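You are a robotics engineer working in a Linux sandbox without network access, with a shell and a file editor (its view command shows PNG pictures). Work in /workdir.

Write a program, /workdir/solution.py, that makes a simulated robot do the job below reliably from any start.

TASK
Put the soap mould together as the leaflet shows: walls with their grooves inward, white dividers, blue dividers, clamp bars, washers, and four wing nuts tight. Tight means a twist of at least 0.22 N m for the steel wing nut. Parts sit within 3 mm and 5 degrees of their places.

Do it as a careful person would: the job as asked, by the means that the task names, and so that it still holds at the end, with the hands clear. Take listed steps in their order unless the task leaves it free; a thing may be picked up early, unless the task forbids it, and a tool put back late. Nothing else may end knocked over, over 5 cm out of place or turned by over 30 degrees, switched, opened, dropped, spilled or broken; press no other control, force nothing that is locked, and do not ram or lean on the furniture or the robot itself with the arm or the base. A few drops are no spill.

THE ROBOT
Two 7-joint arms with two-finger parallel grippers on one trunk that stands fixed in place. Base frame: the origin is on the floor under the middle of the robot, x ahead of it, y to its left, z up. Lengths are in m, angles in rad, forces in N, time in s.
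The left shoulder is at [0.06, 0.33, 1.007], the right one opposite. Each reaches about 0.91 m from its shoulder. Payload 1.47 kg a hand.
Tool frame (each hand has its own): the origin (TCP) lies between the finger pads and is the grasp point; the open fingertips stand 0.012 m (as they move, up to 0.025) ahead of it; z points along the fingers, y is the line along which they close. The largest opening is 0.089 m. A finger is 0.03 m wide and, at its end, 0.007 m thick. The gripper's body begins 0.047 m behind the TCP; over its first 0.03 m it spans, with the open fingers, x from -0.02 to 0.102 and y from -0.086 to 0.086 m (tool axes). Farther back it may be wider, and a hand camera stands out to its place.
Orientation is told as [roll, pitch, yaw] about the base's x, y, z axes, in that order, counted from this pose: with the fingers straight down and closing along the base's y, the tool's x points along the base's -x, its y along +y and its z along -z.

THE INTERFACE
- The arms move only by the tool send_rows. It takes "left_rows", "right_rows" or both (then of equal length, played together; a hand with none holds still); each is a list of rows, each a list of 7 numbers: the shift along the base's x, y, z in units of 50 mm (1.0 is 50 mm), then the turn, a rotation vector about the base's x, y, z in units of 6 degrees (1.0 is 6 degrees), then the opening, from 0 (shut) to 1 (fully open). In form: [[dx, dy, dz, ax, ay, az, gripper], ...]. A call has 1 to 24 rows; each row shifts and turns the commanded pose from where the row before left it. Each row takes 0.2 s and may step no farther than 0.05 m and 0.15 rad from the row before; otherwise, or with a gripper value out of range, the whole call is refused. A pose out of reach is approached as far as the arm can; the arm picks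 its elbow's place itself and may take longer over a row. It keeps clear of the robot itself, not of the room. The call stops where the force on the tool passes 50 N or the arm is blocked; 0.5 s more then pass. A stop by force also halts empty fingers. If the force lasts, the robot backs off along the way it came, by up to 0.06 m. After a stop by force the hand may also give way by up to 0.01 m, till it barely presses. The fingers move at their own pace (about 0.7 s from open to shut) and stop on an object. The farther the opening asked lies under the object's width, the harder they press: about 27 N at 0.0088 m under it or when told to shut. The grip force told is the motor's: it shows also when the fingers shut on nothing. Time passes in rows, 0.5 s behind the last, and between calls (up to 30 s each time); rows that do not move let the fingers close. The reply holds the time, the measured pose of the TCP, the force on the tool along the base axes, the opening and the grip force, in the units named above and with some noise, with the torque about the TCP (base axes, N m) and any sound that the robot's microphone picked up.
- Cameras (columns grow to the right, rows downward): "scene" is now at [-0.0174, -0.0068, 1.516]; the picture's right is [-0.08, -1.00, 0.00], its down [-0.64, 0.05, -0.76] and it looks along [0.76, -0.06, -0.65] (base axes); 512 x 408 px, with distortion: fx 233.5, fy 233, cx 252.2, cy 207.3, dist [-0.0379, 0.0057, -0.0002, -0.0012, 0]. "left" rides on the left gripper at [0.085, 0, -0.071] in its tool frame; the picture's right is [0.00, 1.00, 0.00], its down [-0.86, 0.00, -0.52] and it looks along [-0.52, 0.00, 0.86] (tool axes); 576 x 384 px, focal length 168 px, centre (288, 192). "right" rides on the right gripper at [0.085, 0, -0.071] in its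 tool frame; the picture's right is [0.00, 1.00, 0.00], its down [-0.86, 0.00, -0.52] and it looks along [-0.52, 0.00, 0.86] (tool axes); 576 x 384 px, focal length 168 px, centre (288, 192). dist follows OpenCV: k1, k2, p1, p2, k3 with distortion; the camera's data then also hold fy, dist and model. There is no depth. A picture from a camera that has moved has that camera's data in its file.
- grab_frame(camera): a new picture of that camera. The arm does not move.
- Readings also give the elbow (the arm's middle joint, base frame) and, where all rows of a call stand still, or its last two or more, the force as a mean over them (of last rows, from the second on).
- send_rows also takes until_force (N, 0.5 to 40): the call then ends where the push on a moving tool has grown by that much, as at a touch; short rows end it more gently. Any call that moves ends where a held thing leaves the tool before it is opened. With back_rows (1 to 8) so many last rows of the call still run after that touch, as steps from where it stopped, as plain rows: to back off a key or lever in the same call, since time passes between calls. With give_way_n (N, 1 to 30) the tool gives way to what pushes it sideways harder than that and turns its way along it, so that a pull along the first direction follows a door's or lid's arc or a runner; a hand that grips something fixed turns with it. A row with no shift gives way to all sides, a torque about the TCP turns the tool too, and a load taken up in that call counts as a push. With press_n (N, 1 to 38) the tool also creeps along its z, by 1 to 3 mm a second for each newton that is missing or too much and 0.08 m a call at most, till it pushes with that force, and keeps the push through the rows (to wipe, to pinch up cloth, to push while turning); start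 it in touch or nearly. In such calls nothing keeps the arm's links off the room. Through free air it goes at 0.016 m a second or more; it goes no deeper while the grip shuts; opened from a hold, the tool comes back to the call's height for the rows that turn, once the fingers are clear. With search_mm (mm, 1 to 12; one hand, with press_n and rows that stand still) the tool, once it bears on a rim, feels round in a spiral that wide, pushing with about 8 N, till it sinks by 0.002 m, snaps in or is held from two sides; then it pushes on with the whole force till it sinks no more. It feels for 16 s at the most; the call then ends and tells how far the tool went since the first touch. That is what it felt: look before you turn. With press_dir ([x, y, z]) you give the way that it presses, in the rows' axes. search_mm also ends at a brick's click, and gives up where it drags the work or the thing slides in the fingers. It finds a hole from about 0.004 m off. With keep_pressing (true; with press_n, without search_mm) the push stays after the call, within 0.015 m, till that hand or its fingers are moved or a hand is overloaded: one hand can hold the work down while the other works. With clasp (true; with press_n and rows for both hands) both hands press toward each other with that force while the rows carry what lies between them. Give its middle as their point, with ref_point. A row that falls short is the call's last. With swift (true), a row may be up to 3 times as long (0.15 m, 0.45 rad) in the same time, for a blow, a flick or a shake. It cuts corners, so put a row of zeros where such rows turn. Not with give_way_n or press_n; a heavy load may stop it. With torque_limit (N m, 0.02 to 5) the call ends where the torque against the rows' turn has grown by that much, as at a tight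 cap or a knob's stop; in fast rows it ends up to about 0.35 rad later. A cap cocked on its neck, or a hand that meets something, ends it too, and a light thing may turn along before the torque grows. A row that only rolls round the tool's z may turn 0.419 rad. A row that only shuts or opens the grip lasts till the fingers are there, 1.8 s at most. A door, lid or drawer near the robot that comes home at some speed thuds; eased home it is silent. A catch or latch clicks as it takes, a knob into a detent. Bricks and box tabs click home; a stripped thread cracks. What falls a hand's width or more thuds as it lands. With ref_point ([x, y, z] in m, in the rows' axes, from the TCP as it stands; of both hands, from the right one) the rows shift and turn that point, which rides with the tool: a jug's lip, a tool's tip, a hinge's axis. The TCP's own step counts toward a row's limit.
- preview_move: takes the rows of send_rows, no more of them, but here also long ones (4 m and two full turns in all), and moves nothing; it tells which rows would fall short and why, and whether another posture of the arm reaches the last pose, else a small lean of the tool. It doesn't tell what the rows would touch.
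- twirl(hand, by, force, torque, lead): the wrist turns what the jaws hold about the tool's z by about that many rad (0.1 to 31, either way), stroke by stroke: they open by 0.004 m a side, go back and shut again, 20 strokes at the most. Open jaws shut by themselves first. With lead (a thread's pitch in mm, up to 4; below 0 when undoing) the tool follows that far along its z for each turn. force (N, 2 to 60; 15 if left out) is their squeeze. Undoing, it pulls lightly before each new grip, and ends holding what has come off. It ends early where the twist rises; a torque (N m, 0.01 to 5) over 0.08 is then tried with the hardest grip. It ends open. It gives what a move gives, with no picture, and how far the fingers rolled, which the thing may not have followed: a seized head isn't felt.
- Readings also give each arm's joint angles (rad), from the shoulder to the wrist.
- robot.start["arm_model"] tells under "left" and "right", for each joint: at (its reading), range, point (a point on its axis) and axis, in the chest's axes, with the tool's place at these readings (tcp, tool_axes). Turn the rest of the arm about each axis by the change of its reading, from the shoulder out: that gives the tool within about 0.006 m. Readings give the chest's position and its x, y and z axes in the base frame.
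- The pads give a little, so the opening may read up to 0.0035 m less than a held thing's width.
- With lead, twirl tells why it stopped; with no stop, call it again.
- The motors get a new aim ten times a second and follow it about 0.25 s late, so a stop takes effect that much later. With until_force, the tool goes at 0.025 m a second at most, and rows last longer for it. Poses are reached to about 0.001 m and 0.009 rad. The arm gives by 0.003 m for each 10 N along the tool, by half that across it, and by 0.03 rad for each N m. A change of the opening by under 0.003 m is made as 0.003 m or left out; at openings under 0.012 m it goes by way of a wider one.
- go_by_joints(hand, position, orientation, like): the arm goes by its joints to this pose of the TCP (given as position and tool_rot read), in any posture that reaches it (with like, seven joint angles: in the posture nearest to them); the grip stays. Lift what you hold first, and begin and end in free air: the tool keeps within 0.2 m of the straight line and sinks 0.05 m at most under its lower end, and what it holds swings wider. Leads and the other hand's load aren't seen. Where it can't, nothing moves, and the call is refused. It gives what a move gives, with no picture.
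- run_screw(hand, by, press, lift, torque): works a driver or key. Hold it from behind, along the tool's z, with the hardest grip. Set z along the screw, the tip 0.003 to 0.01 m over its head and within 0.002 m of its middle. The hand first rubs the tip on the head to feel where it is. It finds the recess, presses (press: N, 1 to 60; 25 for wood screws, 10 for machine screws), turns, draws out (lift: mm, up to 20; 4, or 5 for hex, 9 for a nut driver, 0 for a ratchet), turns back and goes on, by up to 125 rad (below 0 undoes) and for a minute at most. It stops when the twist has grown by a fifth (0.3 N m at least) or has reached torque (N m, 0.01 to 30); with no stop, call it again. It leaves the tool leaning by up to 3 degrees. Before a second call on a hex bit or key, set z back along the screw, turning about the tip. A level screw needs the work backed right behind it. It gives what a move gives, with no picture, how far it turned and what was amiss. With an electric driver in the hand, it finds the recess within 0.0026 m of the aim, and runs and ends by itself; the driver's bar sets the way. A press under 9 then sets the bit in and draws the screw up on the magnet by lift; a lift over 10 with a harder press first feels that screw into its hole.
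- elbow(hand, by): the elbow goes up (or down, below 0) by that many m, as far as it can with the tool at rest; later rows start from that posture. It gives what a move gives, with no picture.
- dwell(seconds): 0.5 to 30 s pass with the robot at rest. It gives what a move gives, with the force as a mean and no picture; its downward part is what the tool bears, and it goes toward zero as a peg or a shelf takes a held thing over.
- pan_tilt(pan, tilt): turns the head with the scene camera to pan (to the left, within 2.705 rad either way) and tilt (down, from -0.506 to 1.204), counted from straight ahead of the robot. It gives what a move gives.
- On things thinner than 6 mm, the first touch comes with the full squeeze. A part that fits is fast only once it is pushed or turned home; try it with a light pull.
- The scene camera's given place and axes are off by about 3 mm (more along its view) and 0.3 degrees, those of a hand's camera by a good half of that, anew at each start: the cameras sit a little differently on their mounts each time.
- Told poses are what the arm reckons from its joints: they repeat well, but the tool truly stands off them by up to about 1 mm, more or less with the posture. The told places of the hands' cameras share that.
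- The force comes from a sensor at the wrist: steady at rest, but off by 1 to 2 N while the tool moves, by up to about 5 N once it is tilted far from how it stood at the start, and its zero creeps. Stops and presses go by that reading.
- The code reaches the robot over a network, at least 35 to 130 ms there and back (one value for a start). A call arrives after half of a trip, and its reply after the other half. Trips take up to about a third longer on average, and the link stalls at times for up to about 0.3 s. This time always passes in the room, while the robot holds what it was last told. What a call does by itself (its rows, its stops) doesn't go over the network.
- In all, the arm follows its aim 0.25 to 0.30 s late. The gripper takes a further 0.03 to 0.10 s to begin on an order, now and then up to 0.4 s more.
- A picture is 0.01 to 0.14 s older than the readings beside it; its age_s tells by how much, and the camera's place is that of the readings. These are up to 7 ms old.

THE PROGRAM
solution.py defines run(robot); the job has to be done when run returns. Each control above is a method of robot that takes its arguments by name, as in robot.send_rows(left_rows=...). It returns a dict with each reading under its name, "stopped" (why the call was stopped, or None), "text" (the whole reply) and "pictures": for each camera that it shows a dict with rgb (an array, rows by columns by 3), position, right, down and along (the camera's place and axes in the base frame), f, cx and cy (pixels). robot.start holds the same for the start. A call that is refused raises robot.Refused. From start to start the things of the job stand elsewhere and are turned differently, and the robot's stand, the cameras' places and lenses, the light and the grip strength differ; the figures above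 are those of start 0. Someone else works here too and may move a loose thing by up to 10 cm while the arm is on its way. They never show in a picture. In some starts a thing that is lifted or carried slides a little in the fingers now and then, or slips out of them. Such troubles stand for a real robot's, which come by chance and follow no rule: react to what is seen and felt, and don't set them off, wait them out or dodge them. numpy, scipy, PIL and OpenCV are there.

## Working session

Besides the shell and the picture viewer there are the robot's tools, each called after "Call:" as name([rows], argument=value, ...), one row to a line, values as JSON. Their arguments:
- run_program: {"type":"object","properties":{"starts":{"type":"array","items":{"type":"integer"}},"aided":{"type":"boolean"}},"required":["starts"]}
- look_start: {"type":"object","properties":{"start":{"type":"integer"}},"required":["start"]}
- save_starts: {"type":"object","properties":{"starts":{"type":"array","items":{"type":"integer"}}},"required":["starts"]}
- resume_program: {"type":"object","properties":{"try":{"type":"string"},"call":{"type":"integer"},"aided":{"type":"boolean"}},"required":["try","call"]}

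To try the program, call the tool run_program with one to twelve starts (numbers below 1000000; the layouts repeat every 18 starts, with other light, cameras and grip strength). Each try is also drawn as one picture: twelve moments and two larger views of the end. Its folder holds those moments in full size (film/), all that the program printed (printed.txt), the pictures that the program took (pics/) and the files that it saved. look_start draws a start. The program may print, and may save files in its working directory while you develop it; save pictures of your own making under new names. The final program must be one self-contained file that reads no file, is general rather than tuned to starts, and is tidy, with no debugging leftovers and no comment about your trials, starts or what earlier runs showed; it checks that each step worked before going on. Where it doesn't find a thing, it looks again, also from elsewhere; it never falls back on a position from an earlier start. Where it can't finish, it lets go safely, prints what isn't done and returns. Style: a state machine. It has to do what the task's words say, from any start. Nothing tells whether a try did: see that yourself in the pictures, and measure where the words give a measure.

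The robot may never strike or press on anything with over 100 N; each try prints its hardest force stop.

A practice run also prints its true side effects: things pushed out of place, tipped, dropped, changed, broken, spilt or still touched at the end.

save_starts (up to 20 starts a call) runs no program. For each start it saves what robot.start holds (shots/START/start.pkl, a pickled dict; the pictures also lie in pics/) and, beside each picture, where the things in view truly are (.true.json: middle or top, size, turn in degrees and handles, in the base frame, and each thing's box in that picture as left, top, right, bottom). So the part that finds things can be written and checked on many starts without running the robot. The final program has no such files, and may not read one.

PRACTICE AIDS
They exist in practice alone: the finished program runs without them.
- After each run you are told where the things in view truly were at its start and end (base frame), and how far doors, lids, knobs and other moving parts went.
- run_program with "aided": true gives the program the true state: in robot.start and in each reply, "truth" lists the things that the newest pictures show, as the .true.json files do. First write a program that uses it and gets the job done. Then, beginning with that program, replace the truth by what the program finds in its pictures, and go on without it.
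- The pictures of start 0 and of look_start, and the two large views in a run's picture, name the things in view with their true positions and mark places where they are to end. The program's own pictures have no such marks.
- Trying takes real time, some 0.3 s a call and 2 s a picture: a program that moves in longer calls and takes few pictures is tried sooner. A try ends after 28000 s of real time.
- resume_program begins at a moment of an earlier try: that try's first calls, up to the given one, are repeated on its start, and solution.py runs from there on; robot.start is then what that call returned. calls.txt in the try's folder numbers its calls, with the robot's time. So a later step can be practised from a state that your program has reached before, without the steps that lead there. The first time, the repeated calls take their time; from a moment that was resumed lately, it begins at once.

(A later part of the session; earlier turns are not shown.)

```bash
cd /workdir && cat src/10_head.py src/20_arm.py
```

```text
import contextlib
import itertools

import cv2
import numpy as np
from scipy import ndimage
from scipy.optimize import linear_sum_assignment
from scipy.spatial.transform import Rotation

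MM = 0.001
DEG = np.pi / 180
UP = np.array([0.0, 0.0, 1.0])
RANDOM = np.random.default_rng(0)


class Trouble(Exception):
    """A step did not work; the state machine looks again and tries anew."""


def wrap(angle, period=2 * np.pi):
    return (angle + period / 2) % period - period / 2


def turn(vector):
    return Rotation.from_rotvec(np.asarray(vector, float)).as_matrix()


def frame(position, rotation=np.eye(3)):
    pose = np.eye(4)
    pose[:3, :3], pose[:3, 3] = rotation, position
    return pose


def flat(x, y, z, yaw=0.0):
    return frame((x, y, z), turn(UP * yaw))


def raised(pose, by):
    return flat(0, 0, by) @ pose


def apply(pose, points):
    """Points as moved by a pose, or by each of a row of poses."""
    return np.asarray(points, float) @ pose[..., :3, :3].swapaxes(-1, -2) + (pose[:3, 3] if pose.ndim == 2 else pose[:, None, :3, 3])


def inverse(pose):
    return frame(-pose[:3, :3].T @ pose[:3, 3], pose[:3, :3].T)


def heading(pose):
    return np.arctan2(pose[1, 0], pose[0, 0])


def rotation_between(start, end):
    return Rotation.from_matrix(end[:3, :3] @ start[:3, :3].T).as_rotvec()


# --------------------------------------------------------------------------- arms

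POINTING_DOWN = np.diag([-1.0, 1.0, -1.0])
FULL_OPENING = 0.089
FINGERTIP = 0.025               # how far the nearly shut fingers stand ahead of the TCP
SHOULDER = {"left": np.array([0.06, 0.33, 1.007]), "right": np.array([0.06, -0.33, 1.007])}
WRIST_REACH = 0.649             # shoulder to wrist, stretched
WRIST_BACK, WRIST_ASIDE = 0.247, 0.076
SPARE_REACH = 0.007


def fingertip(opening):
    """How far the fingers stand ahead of the TCP."""
    return np.interp(opening, (0.032, 0.045, 0.055, 0.068, FULL_OPENING), (FINGERTIP, 0.0234, 0.0217, 0.0191, 0.0122))


def tool(position, yaw, lean=0.0):
    """A tool pose. The camera is on the side yaw + 180 degrees; lean raises that side."""
    return frame(position, turn(UP * yaw) @ turn((0, lean, 0)) @ POINTING_DOWN)


def tool_yaw(pose):
    return np.arctan2(-pose[0, 1], pose[1, 1])


class Link:
    """The robot and its newest readings."""

    def __init__(self, robot):
        self.robot = robot
        self.readings = robot.start
        self.count = CALL0  #DEV

    def call(self, control, **arguments):
        self.count += 1  #DEV
        try:
            reply = getattr(self.robot, control)(**arguments)
        except self.robot.Refused as refusal:
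            raise Trouble(f"{control} was refused: {refusal}") from None
        trace(self, control, arguments, reply)  #DEV
        if "left_position" in reply:
            self.readings = reply
        return reply


class Arm:
    """One arm, moved by absolute tool poses."""

    def __init__(self, link, side):
        self.link, self.side = link, side
        self.outward = 1 if side == "left" else -1
        self.aim = self.pose
        self.opening = self.width

    def reading(self, name):
        return self.link.readings[f"{self.side}_{name}"]

    @property
    def pose(self):
        rotation = Rotation.from_euler("xyz", self.reading("tool_rot")).as_matrix()
        return frame(self.reading("position"), rotation @ POINTING_DOWN)

    @property
    def position(self):
        return np.array(self.reading("position"))

    @property
    def width(self):
        return self.reading("width")

    @property
    def force(self):
        return np.array(self.reading("contact_force"))

    def spare_reach(self, pose):
        """How far the arm is from being stretched at this pose."""
        axis = pose[:3, 2]
        span = pose[:3, 3] - WRIST_BACK * axis - SHOULDER[self.side]
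        along = span @ axis
        across = np.linalg.norm(span - along * axis) - WRIST_ASIDE
        return WRIST_REACH - np.hypot(along, across)

    def wrist_angle(self, pose):
        """The last joint's place at this pose, from 0 to 2 pi; both ends are out of its range."""
        span = pose[:3, 3] - WRIST_BACK * pose[:3, 2] - SHOULDER[self.side]
        return (tool_yaw(pose) - np.arctan2(span[1], span[0])) % (2 * np.pi)

    def yaw_change(self, goal):
        """The turn to the goal's yaw that keeps the last joint within its range."""
        now = np.pi + self.outward * self.reading("joint angles")[6]
        rough = self.wrist_angle(goal) - now
        return rough + wrap(tool_yaw(goal) - tool_yaw(self.aim) - rough)

    def within_reach(self, pose):
        """The pose, drawn toward the shoulder as far as is needed to reach it."""
        inward = (SHOULDER[self.side] - pose[:3, 3]) * (1, 1, 0)
        while self.spare_reach(pose) < SPARE_REACH:
            pose = frame(pose[:3, 3] + 0.005 * inward, pose[:3, :3])
        return pose

    def path(self, goal, step, swing=0.14, spin=None, start=None):
        """Poses from the start, or the present aim, to the goal, a row apart."""
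        start = self.aim if start is None else start
        spin = self.yaw_change(goal) if spin is None else spin
        shift = goal[:3, 3] - start[:3, 3]
        tilt = Rotation.from_matrix(start[:3, :3].T @ turn(-UP * spin) @ goal[:3, :3]).as_rotvec()
        count = int(np.ceil(max(1, np.linalg.norm(shift) / step, np.hypot(spin, np.linalg.norm(tilt)) / swing)))
        return [frame(start[:3, 3] + shift * part, turn(UP * spin * part) @ start[:3, :3] @ turn(tilt * part))
                for part in np.arange(1, count + 1) / count]

    def arch(self, goal, height, step=0.04):
        """A path that rises to a height, crosses over and comes down on the goal."""
        rise, fall = (self.within_reach(raised(pose, max(0.0, height - pose[2, 3]))) for pose in (self.aim, goal))
        poses = self.path(rise, step, spin=0.0) if self.aim[2, 3] < height else []
        poses += self.path(fall, step, start=poses[-1] if poses else None)
        return poses + self.path(goal, 0.6 * step, spin=0.0, start=fall)

    def rows(self, poses):
        rows = []
        for before, after in zip([self.aim] + poses, poses):
            shift, rotation = after[:3, 3] - before[:3, 3], rotation_between(before, after)
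            rows.append([*map(float, shift / 0.05), *map(float, rotation / (6 * DEG)),
                         float(np.clip(self.opening / FULL_OPENING, 0, 1))])
        return rows

    def move(self, goal, step=0.04, swing=0.14, spin=None, **stops):
        """Go straight to a pose. Returns why the arm stopped early, or None."""
        return follow({self: self.path(goal, step, swing, spin)}, **stops)

    def trim(self, goal, step, **stops):
        """Go to a pose close by."""
        return self.move(goal, step, spin=wrap(tool_yaw(goal) - tool_yaw(self.aim)), **stops)

    def spin(self, angle, swing, **stops):
        return self.move(frame(self.aim[:3, 3], turn(UP * angle) @ self.aim[:3, :3]), swing=swing, spin=angle, **stops)

    def twist_holds(self, least):
        """Whether the clockwise twist on the tool is at least so much, as the median of several readings."""
        twists = [self.reading("ft_torque")[2]]
        while len(twists) < 5 and np.median(twists) > 0.8 * least:
            self.link.call("dwell", seconds=0.5)
            twists.append(self.reading("ft_torque")[2])
        note("      ", twists) if len(twists) > 1 else None  #DEV
        return np.median(twists) >= least

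    def shift(self, by, step=0.02, **stops):
        goal = frame(self.aim[:3, 3] + by, self.aim[:3, :3])
        return self.move(goal, step, spin=0.0, **stops)

    def travel(self, goal, height, step=0.04):
        """Go to a pose through free air."""
        stopped = follow({self: self.arch(goal, height, step)})
        if stopped:
            raise Trouble(f"the {self.side} arm stopped on its way: {stopped}")

    def untwist(self):
        """Bring the elbow back on top, as a twisted shoulder runs into its stop on a long reach."""
        if abs(self.reading("joint angles")[2]) > 0.6:
            pose = self.within_reach(raised(self.aim, max(0.0, 0.95 - self.aim[2, 3])))
            self.move(pose, spin=0.0)
            x, y, _ = pose[:3, 3] - SHOULDER[self.side]
            like = [-self.outward * np.arctan2(y, x), 0.3, 0, 2, 0, 0.9, self.outward * (self.wrist_angle(pose) - np.pi)]
            orientation = Rotation.from_matrix(pose[:3, :3] @ POINTING_DOWN).as_euler("xyz")
            before = self.reading("joint angles")  #DEV
            self.link.call("go_by_joints", hand=self.side, position=pose[:3, 3].tolist(), orientation=orientation.tolist(),
                           like=list(map(float, like)))
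            note("untwist", self.side, before, self.reading("joint angles"), brief(inverse(pose) @ self.pose))  #DEV

    def grip(self, opening):
        self.opening = opening
        follow({self: [self.aim]})
        return self.width

    def anchor(self):
        """In free air the measured pose scatters about the true aim by half a servo step."""
        pose = self.pose
        offset = np.clip(0.7 * (self.aim[:3, 3] - pose[:3, 3]), -0.6 * MM, 0.6 * MM)
        twist = np.clip(0.7 * rotation_between(pose, self.aim), -0.005, 0.005)
        self.aim = frame(pose[:3, 3] + offset, turn(twist) @ pose[:3, :3])

    def as_far_as(self, poses):
        """The pose on a path that is as far along it as the tool has got."""
        way = poses[-1][:3, 3] - self.aim[:3, 3]
        nearest = min([self.aim] + poses, key=lambda pose: np.linalg.norm(pose[:3, 3] - self.position))
        return frame(way * (way @ (self.position - nearest[:3, 3])) / (way @ way + 1e-12)) @ nearest

    def take_up_creep(self):
        """Pressing has changed the aim's height."""
        self.aim = raised(self.aim, self.position[2] - self.aim[2, 3])


def follow(paths, **stops):
    """Play the arms' paths together. Returns why they stopped early, or None."""
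    length = max(map(len, paths.values()))
    paths = {arm: poses + poses[-1:] * (length - len(poses)) for arm, poses in paths.items()}
    link = next(iter(paths)).link
    for first in range(0, length, 24):
        pieces = {arm: poses[first:first + 24] for arm, poses in paths.items()}
        reply = link.call("send_rows", **{f"{arm.side}_rows": arm.rows(poses) for arm, poses in pieces.items()}, **stops)
        stopped = reply["stopped"] or ("out of reach" if "out of reach" in reply["text"] else None)
        for arm, poses in pieces.items():
            moved = np.linalg.norm(poses[-1][:3, 3] - arm.aim[:3, 3]) > 0.02
            arm.aim = poses[-1] if not stopped else arm.as_far_as(poses) if "on the row's line" in stopped else arm.pose
            if moved and not stops:
                arm.anchor()
        if stopped:
            return stopped
    return None
```

```bash
cd /workdir && cat src/60_plan.py
```

```text
# --------------------------------------------------------------------------- the leaflet

WALL_TOP = BASE_HEIGHT + LONG_WALL.size[2]
BAR_TOP = WALL_TOP + BAR.size[2]
WASHER_TOP = BAR_TOP + WASHER.size[2]
ANY_YAW = range(0, 360, 30)


class Part:
    def __init__(self, shape, pose):
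        self.shape, self.pose = shape, pose


class Place:
    """Where a part belongs on the base. entry: the height from which it has to be guided in."""

    def __init__(self, name, shape, x, y, z, yaws, entry):
        self.name, self.shape, self.entry = name, shape, entry
        self.poses = [flat(x * MM, y * MM, z, yaw * DEG) for yaw in yaws]
        self.seat = None            # the pose on the base of the part that sits here
        self.hand = self.hold = None    # for a nut: the hand that turns it and that hand's last pose on the base
        self.turned, self.tightenings = 0.0, 0

    @property
    def done(self):
        """A nut is tightened once more when all four are on."""
        return self.seat is not None and (self.shape is not NUT or self.tightenings > 1)


def leaflet():
    """The places in the leaflet's order. The base's x points to the right and its y away from the robot."""
    corners = ["far right", "far left", "near right", "near left"]
    return [
        Place("far long wall", LONG_WALL, 0, 80.3, BASE_HEIGHT, [180], STUD_HEIGHT),
        Place("near long wall", LONG_WALL, 0, -80.3, BASE_HEIGHT, [0], STUD_HEIGHT),
        Place("right short wall", SHORT_WALL, 100, 0, BASE_HEIGHT, [90], WALL_TOP),
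        Place("left short wall", SHORT_WALL, -100, 0, BASE_HEIGHT, [-90], WALL_TOP),
        *[Place(f"{name} white divider", WHITE_DIVIDER, 0, y, BASE_HEIGHT, [0, 180], WALL_TOP)
          for name, y in (("far", 24), ("near", -24))],
        *[Place(f"{name} blue divider", BLUE_DIVIDER, x, 0, BASE_HEIGHT, [90, -90], BASE_HEIGHT + WHITE_DIVIDER.size[2])
          for name, x in (("middle", 0), ("left", -48), ("right", 48))],
        *[Place(f"{name} clamp bar", BAR, x, 0, WALL_TOP, [90, -90], STUD_HEIGHT) for name, x in (("left", -118), ("right", 118))],
        *[Place(f"{name} washer", WASHER, x, y, BAR_TOP, ANY_YAW, STUD_HEIGHT) for name, (x, y) in zip(corners, STUDS)],
        *[Place(f"{name} wing nut", NUT, x, y, WASHER_TOP, ANY_YAW, STUD_HEIGHT) for name, (x, y) in zip(corners, STUDS)]]


# --------------------------------------------------------------------------- planning grasps

# The thickness between the pads, and how far at most the fingertips reach down from the part's top.
HOLDS = {shape: np.array(hold) * MM for shape, hold in (
    (LONG_WALL, (20, 33)), (SHORT_WALL, (12, 33)), (WHITE_DIVIDER, (4, 31)), (BLUE_DIVIDER, (4, 31)),
    (BAR, (32, 11.5)), (WASHER, (22, 7.3)), (NUT, (16, 20)))}
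FINGER_ROOM = 13 * MM           # how much wider than the part the jaws open
LIFT = 0.062                    # straight up out of a rack or off a peg
FREE_AIR = TABLE + 0.125        # nothing on the work area reaches this high


def hand_points(opening):
    """Points on the fingers, the gripper's body and the camera, in the tool frame."""
    profile = ((0, 7), (7, 13), (20, 13), (33, 14), (43, 17), (55, 22), (60, 32), (61 + 100 * opening, 42), (62 + 200 * opening, 51))
    fingers = [(x, side * (opening / 2 / MM + y), fingertip(opening) / MM - back)
               for x in np.linspace(-15, 15, 5) for side in (1, -1) for back, thick in profile for y in (0, thick)]
    body = [(x, y, -47) for x in np.linspace(-24, 40, 9) for y in np.linspace(-52, 52, 14)]
    body += [(x, y, z) for x in (-45, 0, 40) for y in (-52, 0, 52) for z in (-85, -120, -160)]
    camera = [(x, y, -66) for x in np.linspace(50, 107, 8) for y in np.linspace(-18, 18, 5)]
    return np.array(fingers + body + camera) * MM


def distances(points, solids):
    """Each point's distance to the nearest of the solids."""
    least = np.full(len(points), np.inf)
    for shape, pose in solids:
        outside = np.abs(apply(inverse(pose), points)[:, None] - shape.boxes[:, 0]) - shape.boxes[:, 1] / 2
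        least = np.minimum(least, np.linalg.norm(np.maximum(outside, 0), axis=-1).min(axis=1))
    return least


def grip_pose(shape, offset, yaw, lean, shallower=0.0):
    """The tool's pose in a part's frame."""
    tip = (offset, 0, shape.size[2] - HOLDS[shape][1] + shallower + 15 * MM * abs(np.sin(lean)))
    return tool(tip, yaw, lean) @ frame((0, 0, -FINGERTIP))


def grips(shape):
    """The ways to hold a shape, as (awkwardness, pose of the tool in the part's frame)."""
    offsets = [0] if shape.small else [0, 6, -6, 15, -15, 25, -25, 35, -35, 48, -48]
    leans = [0] if shape is NUT else [0, 8, 16] if shape in (WASHER, BAR) else [0, 5, 10, 15, 20, 25, 30]
    shallows = [0, 11] if HOLDS[shape][1] > 0.03 else [0, 4] if shape is NUT else [0]
    return [((4 if shape.small else 1) * (lean + shallower) + 0.6 * abs(offset),
             grip_pose(shape, offset * MM, yaw * DEG, lean * DEG, shallower * MM))
            for offset, lean, shallower, yaw in itertools.product(offsets, leans, shallows, ANY_YAW if shape is WASHER else (0, 180))]


def strain(hand, pose, lift):
    """What it costs a hand to stand at this pose and rise from it; infinite if it can't."""
    spare = min(hand.spare_reach(pose), hand.spare_reach(raised(pose, lift)))
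    off_middle = abs(hand.wrist_angle(pose) - np.pi)
    if spare < SPARE_REACH or off_middle > 155 * DEG:
        return np.inf
    return max(0.0, 0.025 - spare) / MM * 0.5 + 2 * off_middle


class Plan:
    """A hand, its pose in the part's frame, the part's width between its pads, and where the part is to go."""

    def __init__(self, cost, hand, grip, width, target=None):
        self.cost, self.hand, self.grip, self.width, self.target = cost, hand, grip, width, target
        self.opening = width + FINGER_ROOM


def plan_move(hands, ways, part, targets, solids, lift=LIFT):
    """The easiest way to take a part (unless it has no pose, being in hand) and set it down at one of the targets, or None."""
    options, width, starts = [], HOLDS[part.shape][0], [] if part.pose is None else [part.pose]
    for hand, (cost, grip) in itertools.product(hands, ways):
        cost += sum(strain(hand, pose @ grip, LIFT) for pose in starts)
        if cost < np.inf:
            options += [Plan(cost + strain(hand, target @ grip, lift), hand, grip, width, target) for target in targets]
    openings = {opening: hand_points(opening) for opening in width + np.array([1, 0.55]) * FINGER_ROOM}
    for plan in sorted((plan for plan in options if plan.cost < np.inf), key=lambda plan: plan.cost)[:700]:
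        for plan.opening, points in openings.items():
            if all(distances(apply(pose @ plan.grip, points), solids).min() > 1.4 * MM for pose in [*starts, plan.target]):
                return plan
    return None


# --------------------------------------------------------------------------- planning the rescue of a fallen part

HANDS_APART = 0.055             # along a part that one hand gives to the other
RUN_IN = 0.04                   # the fingers come in along their own length from so far
# How much wider than the part the jaws open, the room left around the fingers, and how near the part's end they may hold it.
ROOMY, CRAMPED = np.array([[(20, 3, 12), (13, 2.5, 12)], [(13, 1.5, 3), (7, 1, 3)]]) * MM


def within(solids, point, radius):
    return [(shape, pose) for shape, pose in solids if np.linalg.norm(pose[:2, 3] - point[:2]) < radius + np.linalg.norm(shape.size[:2]) / 2]


def plan_rescue(hand, part, solids, margins):
    """The best way to take a part that lies anyhow, over its top edge or else from one face, or None."""
    length, thickness, height = part.shape.size
    options = []
    for roll, width, reach in ((0, thickness, height), (np.pi / 2, height, thickness), (-np.pi / 2, height, thickness)):
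        offsets = [offset for offset in np.arange(-0.13, 0.131, 0.01) if abs(offset) < length / 2 - margins[0, 2] and (not roll or abs(offset) > 0.025)]
        depths = np.unique(np.minimum(reach - 0.5 * MM, (0.006, 0.010, 0.016, 0.026)))
        for offset, depth, lean, yaw in itertools.product(offsets, depths, np.array([0, 15, 30]) * DEG, (0, np.pi)):
            grip = middle(part.shape) @ rolled(roll) @ tool((offset, 0, reach / 2 - depth + 15 * MM * np.sin(lean)), yaw, lean)
            grip = grip @ frame((0, 0, -fingertip(width)))
            pose = part.pose @ grip
            if pose[2, 2] < -np.cos(55 * DEG) and depth > 35 * MM * np.sin(lean):
                cost = (np.arccos(min(1.0, -pose[2, 2])) + 0.5 * lean) / DEG + 2 * (depths[-1] - depth) / MM + 0.4 * abs(offset) / MM
                cost += 20 * bool(roll) + 3 * strain(hand, pose, 0.03) + RANDOM.uniform(0, 10)
                options.append(Plan(cost, hand, grip, width))
    options = sorted((plan for plan in options if plan.cost < np.inf), key=lambda plan: plan.cost)
    solids = within(solids, part.pose[:3, 3], length / 2 + 0.1)
    for (spare, room, _), plan in itertools.product(margins, options):
        plan.opening, pose = plan.width + spare, part.pose @ plan.grip
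        points = hand_points(plan.opening)
        way = [pose @ frame((0, 0, -back)) for back in (0, RUN_IN / 2, RUN_IN)]
        if apply(pose, points)[:, 2].min() > TABLE and all(
                distances(apply(step, points), solids).min() > room for step in [*way, raised(way[-1], 0.025)]):
            return plan
    return None


def touches(shape, centre):
    """Poses for shut fingers that rest on a part, the likeliest to drag it first."""
    surface, normals = box_faces(shape.size, np.array([8, 2, 2]) * MM)
    surface, level = apply(centre, surface), normals @ centre[2, :3] > 0.5 * np.linalg.norm(normals, axis=1)
    into = inverse(flat(*centre[:3, 3], heading(centre)))
    points, options = apply(into, surface), []
    span = points[level, 1].min(), points[level, 1].max()
    for along, across, aside in itertools.product((0, 0.15, -0.15, 0.3, -0.3), (0.5, 0.2, 0.8), (0, 5 * MM, -5 * MM)):
        spot = np.array([along * shape.size[0], np.interp(across, (0, 1), span) + aside])
        top = points[np.all(np.abs(points[:, :2] - spot) < (15 * MM, 7 * MM), axis=1), 2].max(initial=-1)
        for lean, yaw in itertools.product(np.array([0, 15, 30]) * DEG, np.array([0, 2, 1, 3]) * np.pi / 2):
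            pose = inverse(into) @ tool((*spot, top + 15 * MM * np.sin(lean)), yaw, lean) @ frame((0, 0, -FINGERTIP))
            cost = top + 0.1 * abs(spot[0]) + 0.02 * abs(across - 0.5) + abs(aside) + 0.03 * (lean + abs(np.sin(yaw)))
            options += [(cost, pose)] * int(top > -1)
    return [pose for _, pose in sorted(options, key=lambda option: option[0])]


def plan_drag(hand, part, solids):
    """Where to set shut fingers on a part that can't be taken, and how far to drag it into the open: (pose, shift) or None."""
    shape, centre = part.shape, part.pose @ middle(part.shape)
    surface = box_faces(shape.size, np.array([10, 4, 4]) * MM)[0]
    solids = within(solids, centre[:3, 3], shape.size[0] / 2 + 0.25)
    touching = np.sum(distances(apply(centre, surface), solids) < 0.5 * MM)
    poses, fingers = touches(shape, centre), hand_points(0.0)
    # Drawn lengthwise, a part keeps its attitude. Only a low one may be drawn sideways, and it then drops flat.
    level = lying(shape, centre, 0.0 if shape is BAR else np.copysign(np.pi / 2, centre[2, 1]))
    ways = [(turn(UP * aside * DEG) @ way * (1, 1, way[2] > 0), part.pose) for way in (centre[:3, 0], -centre[:3, 0]) for aside in (0, 12, -12)]
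    if level[2, :3] @ centre[2, :3] > 0.5:
        ways += [(turn(UP * (heading(centre) + bearing))[:, 0], level) for bearing in np.arange(16) * np.pi / 8]
    for distance in (0.035, 0.055, 0.08, 0.11, 0.15, 0.2):
        ends = [(distance * way, frame(distance * way) @ pose) for way, pose in ways]
        rooms = [distances(apply(end @ middle(shape), surface), solids).min() + 0.005 * RANDOM.uniform() for _, end in ends]
        for index in np.argsort(rooms)[::-1]:
            shift, end = ends[index]
            steps = shift * np.linspace(1, 0, 2 + int(distance / 0.006))[:, None]
            if ((ways[index][1] is level and rooms[index] < 6 * MM) or not np.all((end[:2, 3] > np.add(BEFORE_LEAFLET[0], 0.05)) & (end[:2, 3] < BEFORE_LEAFLET[1]))
                    or any(np.sum(distances(apply(centre, surface) + step, solids) < 0.5 * MM) > 1.5 * touching + 4 for step in steps)
                    or not plan_rescue(hand, Part(shape, end), solids, ROOMY)):
                continue
            for pose in poses:
                if (all(strain(hand, frame(step) @ pose, 0.03) < np.inf for step in steps[[0, -1]])
                        and all(distances(apply(pose, fingers) + step, solids).min() > 2 * MM for step in steps[::2])):
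                    return pose, shift
    return None


# --------------------------------------------------------------------------- planning the base's way

WORK = (0.523, -0.01)           # here the base stands firmly on the table, and both arms reach all its studs upright
TABLE_AREA = (0.44, -0.70), (0.93, 0.62)


def glide(stations, step):
    """Level poses from station to station, no corner of the base moving farther than a step."""
    poses = []
    for start, end in zip(stations, stations[1:]):
        shift, spin = end[:3, 3] - start[:3, 3], wrap(heading(end) - heading(start))
        count = int(np.ceil((np.linalg.norm(shift) + 0.18 * abs(spin)) / step))
        poses += [flat(*(start[:3, 3] + shift * part), heading(start) + spin * part) for part in np.arange(1, count + 1) / count]
    return poses


def room_beside(stations, outlines):
    """For each outline, the least gap that the base leaves to it on this way, beyond what it has at the start."""
    way = [corners(BASE, pose) for pose in glide(stations, 0.02)]
    start = corners(BASE, stations[0])
    return np.array([min(gap(place, outline) for place in way) + max(0.0, 8 * MM - gap(start, outline)) for outline in outlines])


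def plan_way(start, goals, fixed, movable):
    """Stations for the base that pass the fixed outlines well, and which of the movable ones are in the way."""
    best = None
    for goal in goals:
        between = [[flat(start[0, 3] + (goal[0, 3] - start[0, 3]) * part, y, TABLE, heading(goal))]
                   for part in (0.15, 0.45, 0.75) for y in (-0.04, -0.02, 0.0, 0.02)]
        for stations in ([start, *middle, goal] for middle in [[]] + between):
            room = room_beside(stations, fixed + movable)
            blocking = room[len(fixed):] < 8 * MM
            least = min([0.02, *room[:len(fixed)], *room[len(fixed):][~blocking]])
            merit = least - 0.008 * blocking.sum() - 0.4 * abs(goal[1, 3] - WORK[1]) - 0.001 * len(stations) - (least < 3 * MM)
            if best is None or merit > best[0]:
                best = merit, stations, blocking, least
    return best[1:]


def parking_poses(views, shape, keep_off):
    """Poses on the bare table with room for a part and the fingers around it, the roomiest first."""
    cell = 5 * MM
    grid, bare = green_map(views, (0.42, -0.75), (0.90, 0.68), cell)
    for outline in keep_off:
        bare &= cv2.fillConvexPoly(np.ones(bare.shape, np.uint8), np.int32((outline - grid[0, 0, :2]) / cell), 0) > 0
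    room = ndimage.distance_transform_edt(np.pad(bare, 1))[1:-1, 1:-1] * cell
    spots = []
    for yaw in np.arange(0, 180, 15) * DEG:
        spine = np.linspace(-0.5, 0.5, 15)[:, None] * shape.size[0] * np.array([np.sin(yaw), np.cos(yaw)]) / cell
        least = np.min([ndimage.shift(room, -offset, order=0) for offset in spine], axis=0) - shape.size[1] / 2
        spots += [(least[row, column], flat(*grid[row, column], yaw))
                  for row, column in np.argwhere(least > 0.015) if row % 4 == 0 and column % 4 == 0]
    return spots
```

```bash
cd /workdir && sed -n 1,380p src/70_job.py
```

```text
# --------------------------------------------------------------------------- the job

CAMERA = (0.085, 0.0, -0.071)
HAND_HEIGHT = FREE_AIR + 0.035
SURVEY = [(0.54, 0.44), (0.77, 0.41), (0.75, 0.23), (0.54, 0.24)]
STANDS_ON = {LONG_WALL: [TABLE], BAR: [TABLE], SHORT_WALL: [TABLE], WHITE_DIVIDER: [BOARD_TOP], BLUE_DIVIDER: [BOARD_TOP],
             BOARD: [TABLE], RACK: [TABLE], WASHER: [BOARD_TOP, TABLE], NUT: [BOARD_TOP, TABLE]}
SAG = 0.02                      # room under a carried part, which may slide down in the fingers
FEEL_AROUND = np.array([(0, 0), (1.7, 0), (-1.7, 0), (0.8, 1.4), (-0.8, -1.4), (-0.8, 1.4), (0.8, -1.4), (3.2, 0), (-3.2, 0)]) * MM
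SEATED = np.array([2.5 * MM, 2.5 * MM, 2 * MM, 0, 1 * DEG, 1.5 * DEG])
NEARBY = sorted(itertools.product(np.arange(-2, 3) * 7 * MM, repeat=2), key=np.linalg.norm)
CLEAR_OF_WINGS = 0.052
TIGHT = 0.38                    # N m, well over the 0.22 asked
PATIENCE = 16                   # setbacks in a row


def overhead(x, y, z=1.02, lean=22 * DEG):
    """The tool pose that has the camera at this point, looking down."""
    return tool((x, y, z), np.pi, lean) @ frame(np.negative(CAMERA))


def midway(first, second):
    """The pose on the table between two others."""
    return flat(*(first[:2, 3] + second[:2, 3]) / 2, TABLE, heading(first) + wrap(heading(second) - heading(first)) / 2)


class Hand(Arm):
    """An arm with its camera."""

    def __init__(self, link, side):
        super().__init__(link, side)
        self.correction = self.white = None

    def look(self):
        picture = self.link.call("grab_frame", camera=self.side)["pictures"][self.side]
        note("pic", self.link.count, self.side, round(self.width, 4))  #DEV
        self.white = white_point(picture) if self.white is None else self.white
        return View(picture, self.width, self.side, np.eye(4) if self.correction is None else self.correction, self.white)

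    def look_from(self, pose):
        self.travel(self.within_reach(pose), HAND_HEIGHT)
        return self.look()

    def holds(self, thickness):
        return max(thickness - 3.5 * MM, 2 * MM) < self.width < thickness + 2 * MM

    def rise(self, by=LIFT):
        if self.move(self.within_reach(raised(self.aim, by)), 0.012, spin=0.0):
            raise Trouble(f"the {self.side} hand did not come up")

    def point_down(self):
        """Swing a level hand back to pointing down, away from what was before it."""
        axis = self.aim[:3, 2]
        if axis[2] > -0.5:
            swing = np.cross(UP, axis) * np.arccos(-axis[2]) / np.hypot(*axis[:2])
            self.move(frame(self.aim[:3, 3] - 0.11 * axis, turn(swing) @ self.aim[:3, :3]), spin=0.0)

    def retreat(self):
        """Open the fingers, draw them back along their length and come up into free air."""
        if self.opening == 0:
            self.grip(self.width + FINGER_ROOM)
        self.move(self.within_reach(self.aim @ frame((0, 0, -0.06))), 0.012, spin=0.0)
        self.point_down()
        if self.aim[2, 3] < HAND_HEIGHT:
            self.rise(HAND_HEIGHT - self.aim[2, 3])

    def stand_by(self):
        if self.aim[1, 3] * self.outward < 0.43 or self.aim[2, 3] < 0.94:
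            self.travel(tool((0.45, 0.46 * self.outward, 0.97), np.pi), HAND_HEIGHT)


class Job:
    """The state machine: each state does one step, checks it and returns the next state."""

    def __init__(self, robot):
        self.link = Link(robot)
        self.left, self.right = self.hands = Hand(self.link, "left"), Hand(self.link, "right")
        self.places = leaflet()
        self.base = self.home = self.way = None
        self.loose, self.views = [], []
        self.hand = self.part = self.place = self.plan = self.target = None
        self.held = None            # the pose of the part in the tool's frame, while one is held
        self.refuge = None          # where that part is put down after a setback
        self.setbacks = self.tries = 0
        self.fumbled = False        # whether the last grasp at a fallen part failed

    def run(self):
        state = self.begin
        state = restore(self) or state  #DEV
        while state and self.setbacks <= PATIENCE:
            checkpoint(self, state)  #DEV
            try:
                state = state()
            except Trouble as trouble:
                note("TROUBLE", trouble)  #DEV
                print(f"Setback: {trouble}.")
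                self.setbacks += 1
                state = self.recover
        self.finish()

    # ----- what is known

    def on_base(self, base):
        return [(BASE, base)] + [(place.shape, base @ place.seat) for place in self.places if place.seat is not None]

    def solids(self, without=None):
        return [(part.shape, part.pose) for part in self.loose if part is not without] + self.on_base(self.base)

    def open_places(self):
        return [place for place in self.places if place.seat is None]

    def mould(self):
        """The base and the large parts on it as one shape."""
        rims, colours = [], []
        for shape, pose in self.on_base(np.eye(4)):
            if not shape.small:
                rims += list(np.c_[apply(pose, shape.points) / MM, shape.outward @ pose[:2, :3].T, shape.tones + len(colours)])
                colours += shape.colours
        return Shape("mould", BASE.size / MM, rims, colours, (BASE.boxes / MM).tolist())

    def seek_mould(self, views, guesses=(), others=()):
        """The mould's best fit, from guesses or around where it was. Use one hand's views: the arms' reckonings differ."""
        fits = []
        for pose in [*guesses, *([] if self.base is None else [self.base @ flat(x, y, 0) for x, y in NEARBY])]:
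            fits.append(Fit(views, self.mould(), pose, [*self.on_base(pose), *others]))
            if min(fits[-1].shares) > GOOD_FIT:
                break
        note("   seeds", len(fits)) if len(fits) > 1 else None  #DEV
        return max(fits, key=lambda fit: fit.merit, default=None)

    def sight_mould(self, views, others=()):
        fit = self.seek_mould(views, others=[(part.shape, part.pose) for part in self.loose] + list(others))
        note("mould", show(fit.pose), "moved", brief(inverse(self.base) @ fit.pose), about(fit))  #DEV
        if min(fit.shares) < 0.2:
            raise Trouble("the mould is not where it was")
        self.base = fit.pose
        return fit.pose

    def views_of(self, hand):
        return [view for view in self.views if view.side == hand.side]

    def seek_part(self, views, pose):
        fits = []
        for aside in (0, 3, -3, 6, -6):
            fits.append(Fit(views, self.part.shape, pose @ flat(0, aside * MM, 0), self.solids(without=self.part)))
            if fits[-1].merit > 0.8:
                break
        return max(fits, key=lambda fit: fit.merit)

    def sight_part(self, pose, view, earlier=None):
        """See that the chosen part stands at about this pose, and note its true one."""
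        fit = self.seek_part([view], pose)
        note("  seen", brief(inverse(pose) @ fit.pose), about(fit))  #DEV
        if fit.good:
            fit = self.seek_part([earlier, view], pose) if earlier else fit
            self.part.pose = frame(fit.pose[:3, 3], pose[:3, :3]) if self.part.shape.small else fit.pose
        elif self.held is None:     # in the other hand, its place is known well enough without
            raise Trouble(f"the {self.part.shape.name} is not where it was")

    def is_seated(self, views, place, seat):
        """Whether a part sits in this place, at about this seat. If so, its true seat is noted."""
        expected = self.base @ seat
        others = [(shape, pose) for shape, pose in self.solids() if np.linalg.norm(pose[:3, 3] - expected[:3, 3]) > 5 * MM]
        fit = Fit(views, place.shape, expected, others, SEATED * (1 if not place.shape.small else (0.4, 0.4, 1, 0, 0, 0)))
        error = inverse(expected) @ fit.pose
        note("  seated", place.name, brief(error), about(fit)) if place is self.place else None  #DEV
        least, rise = (GOOD_FIT, 3.5 * MM) if place.shape.small else (0.6, 2 * MM)
        if fit.merit > least and np.linalg.norm(error[:2, 3]) < 2.8 * MM and abs(error[2, 3]) < rise:
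            place.seat = seat @ flat(error[0, 3], error[1, 3], 0, heading(error))
            return True
        return False

    # ----- both hands

    def other(self, hand):
        return self.right if hand is self.left else self.left

    def use(self, hand):
        """Clear the other hand out of this one's way."""
        self.other(hand).stand_by()
        hand.untwist()
        self.hand = hand
        return hand

    def both(self, left, right):
        stopped = follow({self.left: self.left.arch(left, HAND_HEIGHT), self.right: self.right.arch(right, HAND_HEIGHT)})
        if stopped:
            raise Trouble(f"the arms stopped on their way: {stopped}")

    # ----- states: getting ready

    def begin(self):
        self.both(tool((0.42, 0.30, 1.03), 0), tool((0.42, -0.30, 1.03), 0))
        return self.survey

    def survey(self):
        """Take pictures all over the table, after a setback from other places, and find the mould."""
        aside = 0.02 * (0, 0, 1, -1)[self.setbacks % 4]
        self.views = []
        for hand in self.hands:
            hand.opening = FULL_OPENING
            hand.stand_by()
            hand.untwist()
        for x, y in SURVEY:
            self.both(overhead(x - abs(aside), y + aside), overhead(x - abs(aside), aside - y))
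            self.views += [hand.look() for hand in self.hands]
        for hand in self.hands:
            self.use(hand)
            self.views += [hand.look_from(overhead(x + aside, 0.05 * hand.outward + aside)) for x in (0.71, 0.54)]
        guesses = [pose @ flat(0, 0, 0, np.pi * (np.sin(heading(pose)) > 0))
                   for pose in candidates(self.views, BASE, TABLE, *TABLE_AREA, 6)]
        fit = self.seek_mould(self.views_of(self.hands[self.setbacks % 2]), guesses)
        note("survey", fit and show(fit.pose) + about(fit))  #DEV
        if not fit or fit.merit < 0.2:
            raise Trouble("the base is not to be seen")
        self.base = fit.pose
        return self.adjust_cameras

    def adjust_cameras(self):
        """Find how each camera truly sits on its hand, by looking at the base with the hand turned every way."""
        for hand in self.hands:
            if hand.correction is None:
                spot = np.array([min(self.base[0, 3] - 0.09, 0.65), self.base[1, 3] + 0.03 * hand.outward, HAND_HEIGHT])
                bearing = np.arctan2(spot[1] - SHOULDER[hand.side][1], spot[0] - SHOULDER[hand.side][0])
                self.use(hand)
                views = [hand.look_from(tool(spot, bearing + angle * DEG)) for angle in (135, 45, 225, 315)]
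                correction, agreement = calibrate(views + self.views_of(hand), self.base)
                note("calibrated", hand.side, brief(correction), round(agreement, 2))  #DEV
                if agreement < 0.45:
                    raise Trouble(f"the {hand.side} camera's pictures of the base do not agree")
                hand.correction = correction
        return self.take_stock

    def take_stock(self):
        """Find the parts that are not yet on the base."""
        known, self.loose = self.loose, []
        sightings = {hand.side: self.sight_mould(self.views_of(hand)) for hand in self.hands}
        self.base = midway(*sightings.values())
        for view in self.views:
            view.pose = frame(self.base[:3, 3] - sightings[view.side][:3, 3]) @ view.pose
        if self.target is not None and self.place.seat is None:
            self.is_seated(self.views, self.place, self.target)
        self.target, missing = None, []
        for shape in STANDS_ON:
            count = HOLDERS.get(shape, sum(place.shape is shape for place in self.open_places()))
            if count:
                guesses = self.guesses(shape, count) + [part.pose for part in known if part.shape is shape]
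                fits = find(self.views, shape, guesses, count, self.solids())
                if self.setbacks > 1 and self.part and shape in MARKS:      # a part that gives trouble twice may be leaning
                    for fit in [fit for fit in fits if np.linalg.norm(fit.pose[:3, 3] - self.part.pose[:3, 3]) < 0.012][-1:]:
                        fits.remove(fit)
                self.loose += [Part(shape, fit.pose) for fit in fits]
                if shape in MARKS and len(fits) < count and (shape not in DIVIDERS or shape is self.open_places()[0].shape):
                    missing.append(shape)
                note("found", shape.name, len(fits), "of", count, [show(fit.pose) + about(fit) for fit in fits])  #DEV
        if self.way is None or self.home[0, 3] < self.base[0, 3] + 0.05:
            self.home, self.way = self.base, [flat(*WORK, TABLE, -np.pi / 2)]
        if missing:
            if not self.part or self.part.shape not in missing:
                self.part = Part(missing[0], self.part.pose if self.part else self.base)
            return self.seek_fallen
        return self.clear_way if any(not place.done for place in self.places) else self.push_back

    def guesses(self, shape, count):
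        """Rough poses for things of a shape. The dividers hide their rack, but tell where it stands."""
        racked = [part.pose for part in self.loose if part.shape in DIVIDERS]
        if shape is RACK and racked:
            poses = [racked[0] @ flat(0, slot * MM, TABLE - BOARD_TOP) for slot in RACK_SLOTS]
            return [pose for pose in poses if all(abs(apply(inverse(pose), other[:3, 3])[1]) < RACK.size[1] / 2 for other in racked)]
        poses = [pose for z in STANDS_ON[shape] for pose in candidates(self.views, shape, z, *TABLE_AREA, 3 * count + 4)]
        return [pose for pose in poses if not shape.small or (pose[2, 3] > TABLE) == self.over_board(pose)]

    def over_board(self, pose):
        return any(np.all(np.abs(apply(inverse(part.pose), pose[:3, 3])[:2]) < BOARD.size[:2] / 2) for part in self.loose if part.shape is BOARD)

    def fixed_outlines(self):
        return [corners(part.shape, part.pose, 0.01 * (part.shape in DIVIDERS)) for part in self.loose if part.shape in (*HOLDERS, *DIVIDERS)]

    def clear_way(self):
        """Plan the base's way to the front and set aside what lies on it."""
        if -5 * MM < self.base[0, 3] - WORK[0] < 0.012 and abs(self.base[1, 3] - WORK[1]) < 0.035:
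            return self.choose
        movable = [part for part in self.loose if part.shape in (LONG_WALL, SHORT_WALL, BAR)]
        goals = [flat(WORK[0], y, TABLE, -np.pi / 2) for y in np.arange(-0.025, 0.0201, 0.005)]
        self.way, blocking, room = plan_way(self.base, goals, self.fixed_outlines(), [corners(part.shape, part.pose) for part in movable])
        note("way", [show(pose) for pose in self.way], blocking, round(room, 4))  #DEV
        if not blocking.any():
            return self.draw_near
        self.part, self.place = movable[np.argmax(blocking)], None
        hands = sorted(self.hands, key=lambda hand: hand.outward * (1 if self.part.shape is BAR else -1))
        self.plan = self.plan_parking(self.part, hands, grips(self.part.shape))
        return self.pick

    def plan_parking(self, part, hands, ways):
        """A plan to set a part down on the bare table, off the base's way."""
        keep_off = [corners(BASE, pose, 0.02) for pose in glide([self.base, self.way[-1]] + self.way[::-1], 0.04)]
        keep_off += [corners(shape, pose, 0.01) for shape, pose in self.solids(without=part)] + self.fixed_outlines()
        spots = parking_poses(self.views, part.shape, keep_off)
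        for hand in hands:
            def drawback(spot):
                room, pose = spot
                reach = np.linalg.norm(pose[:2, 3] - SHOULDER[hand.side][:2])
                return 0.3 * reach + 3 * max(0.0, reach - 0.64) - 3 * min(room, 0.085 if part.shape in DIVIDERS else 0.04)
            for _, pose in sorted(spots, key=drawback)[:12]:
                plan = plan_move([hand], ways, part, [pose, pose @ flat(0, 0, 0, np.pi)], self.solids(without=part))
                if plan:
                    return plan
        raise Trouble(f"there is no room to set the {part.shape.name} aside")

    def draw_near(self):
        """Draw the base to the front, where both arms reach all its studs."""
        self.slide(self.way[1:])
        return self.clear_way

    def slide(self, stations):
        """Take the mould with both hands, by its clamp bars or else its near studs, and slide it through the stations."""
        def together(poses, step, **stops):
            return follow({hand: hand.path(pose, step, spin=0.0) for hand, pose in zip(self.hands, poses)}, **stops)

        def jaws(opening):
            self.left.opening = self.right.opening = opening
            follow({hand: [hand.aim] for hand in self.hands})

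        def sight():
            self.sight_mould([self.use(self.left).look_from(overhead(self.base[0, 3] - 0.03, self.base[1, 3] + 0.05, 1.0))])

        bars = [place.seat[0, 3] for place in self.places if place.shape is BAR and place.seat is not None]
        if len(bars) == 2:
            thickness, holds = HOLDS[BAR][0], [flat(x, 0, WALL_TOP, -np.pi / 2) @ grip_pose(BAR, 0, 0, 16 * DEG) for x in bars]
        else:
            height = 0.076 if self.places[0].seat is None else BAR_TOP + FINGERTIP + 5 * MM
            thickness, holds = 8 * MM, [tool((x * MM, -0.08, height), -np.pi / 2, 10 * DEG) for x in (-118, 118)]
        self.right.untwist()
        sight()
        self.left.travel(overhead(0.62, 0.25), HAND_HEIGHT)
        self.left.opening = self.right.opening = thickness + FINGER_ROOM
        self.both(*(hand.within_reach(raised(self.base @ hold, 0.05)) for hand, hold in zip(self.hands, holds)))
        sightings = [self.sight_mould([hand.look()]) for hand in self.hands]
        self.base = midway(*sightings)
        holds = [inverse(self.base) @ sighting @ hold for sighting, hold in zip(sightings, holds)]
        if together([self.base @ hold for hold in holds], 0.01, until_force=5):
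            raise Trouble("a hand met something on its way to the mould")
        jaws(0.0)
        if not all(hand.holds(thickness) for hand in self.hands):
            raise Trouble("the hands did not get hold of the mould")
        way = glide([self.base] + stations, 5 * MM)
        stopped = follow({hand: [pose @ hold for pose in way] for hand, hold in zip(self.hands, holds)}, until_force=25)
        note("slid", stopped, self.left.force, self.right.force)  #DEV
        self.base = midway(*(hand.pose @ inverse(hold) for hand, hold in zip(self.hands, holds)))
        jaws(thickness + FINGER_ROOM)
        together([hand.within_reach(raised(hand.aim, 0.06)) for hand in self.hands], 0.015)
        sight()
        if stopped:
            raise Trouble(f"the mould stuck on its way: {stopped}")

    # ----- states: one part

    def choose(self):
        """Take up the leaflet's next open place, and the part and the grasp that suit it best."""
        open_places = self.open_places()
        slack = [place for place in self.places if place.seat is not None and not place.done
                 and not (open_places and place.tightenings)]
        if slack:
            self.place = slack[0]
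            return self.return_to_nut
        if not open_places:
            return self.push_back
        self.place = open_places[0]
        alike = [place for place in open_places if place.shape is self.place.shape]
        parts = [part for part in self.loose if part.shape is self.place.shape]
        if not parts:
            raise Trouble(f"no {self.place.shape.name} is to be seen")
        plans = [[self.plan_for(part, place, self.hands, grips(part.shape)) for part in parts] for place in alike[:len(parts)]]
        _, matches = linear_sum_assignment([[plan.cost if plan else 1e4 for plan in row] for row in plans])
        self.part, self.plan = parts[matches[0]], plans[0][matches[0]]
        if not self.plan:       # no one grasp does it: put the part where the hand on its place's side takes it easily
            hands = sorted(self.hands, key=lambda hand: hand.outward * self.place.poses[0][0, 3])
            self.plan, self.place = self.plan_parking(self.part, hands, grips(self.part.shape)), None
```

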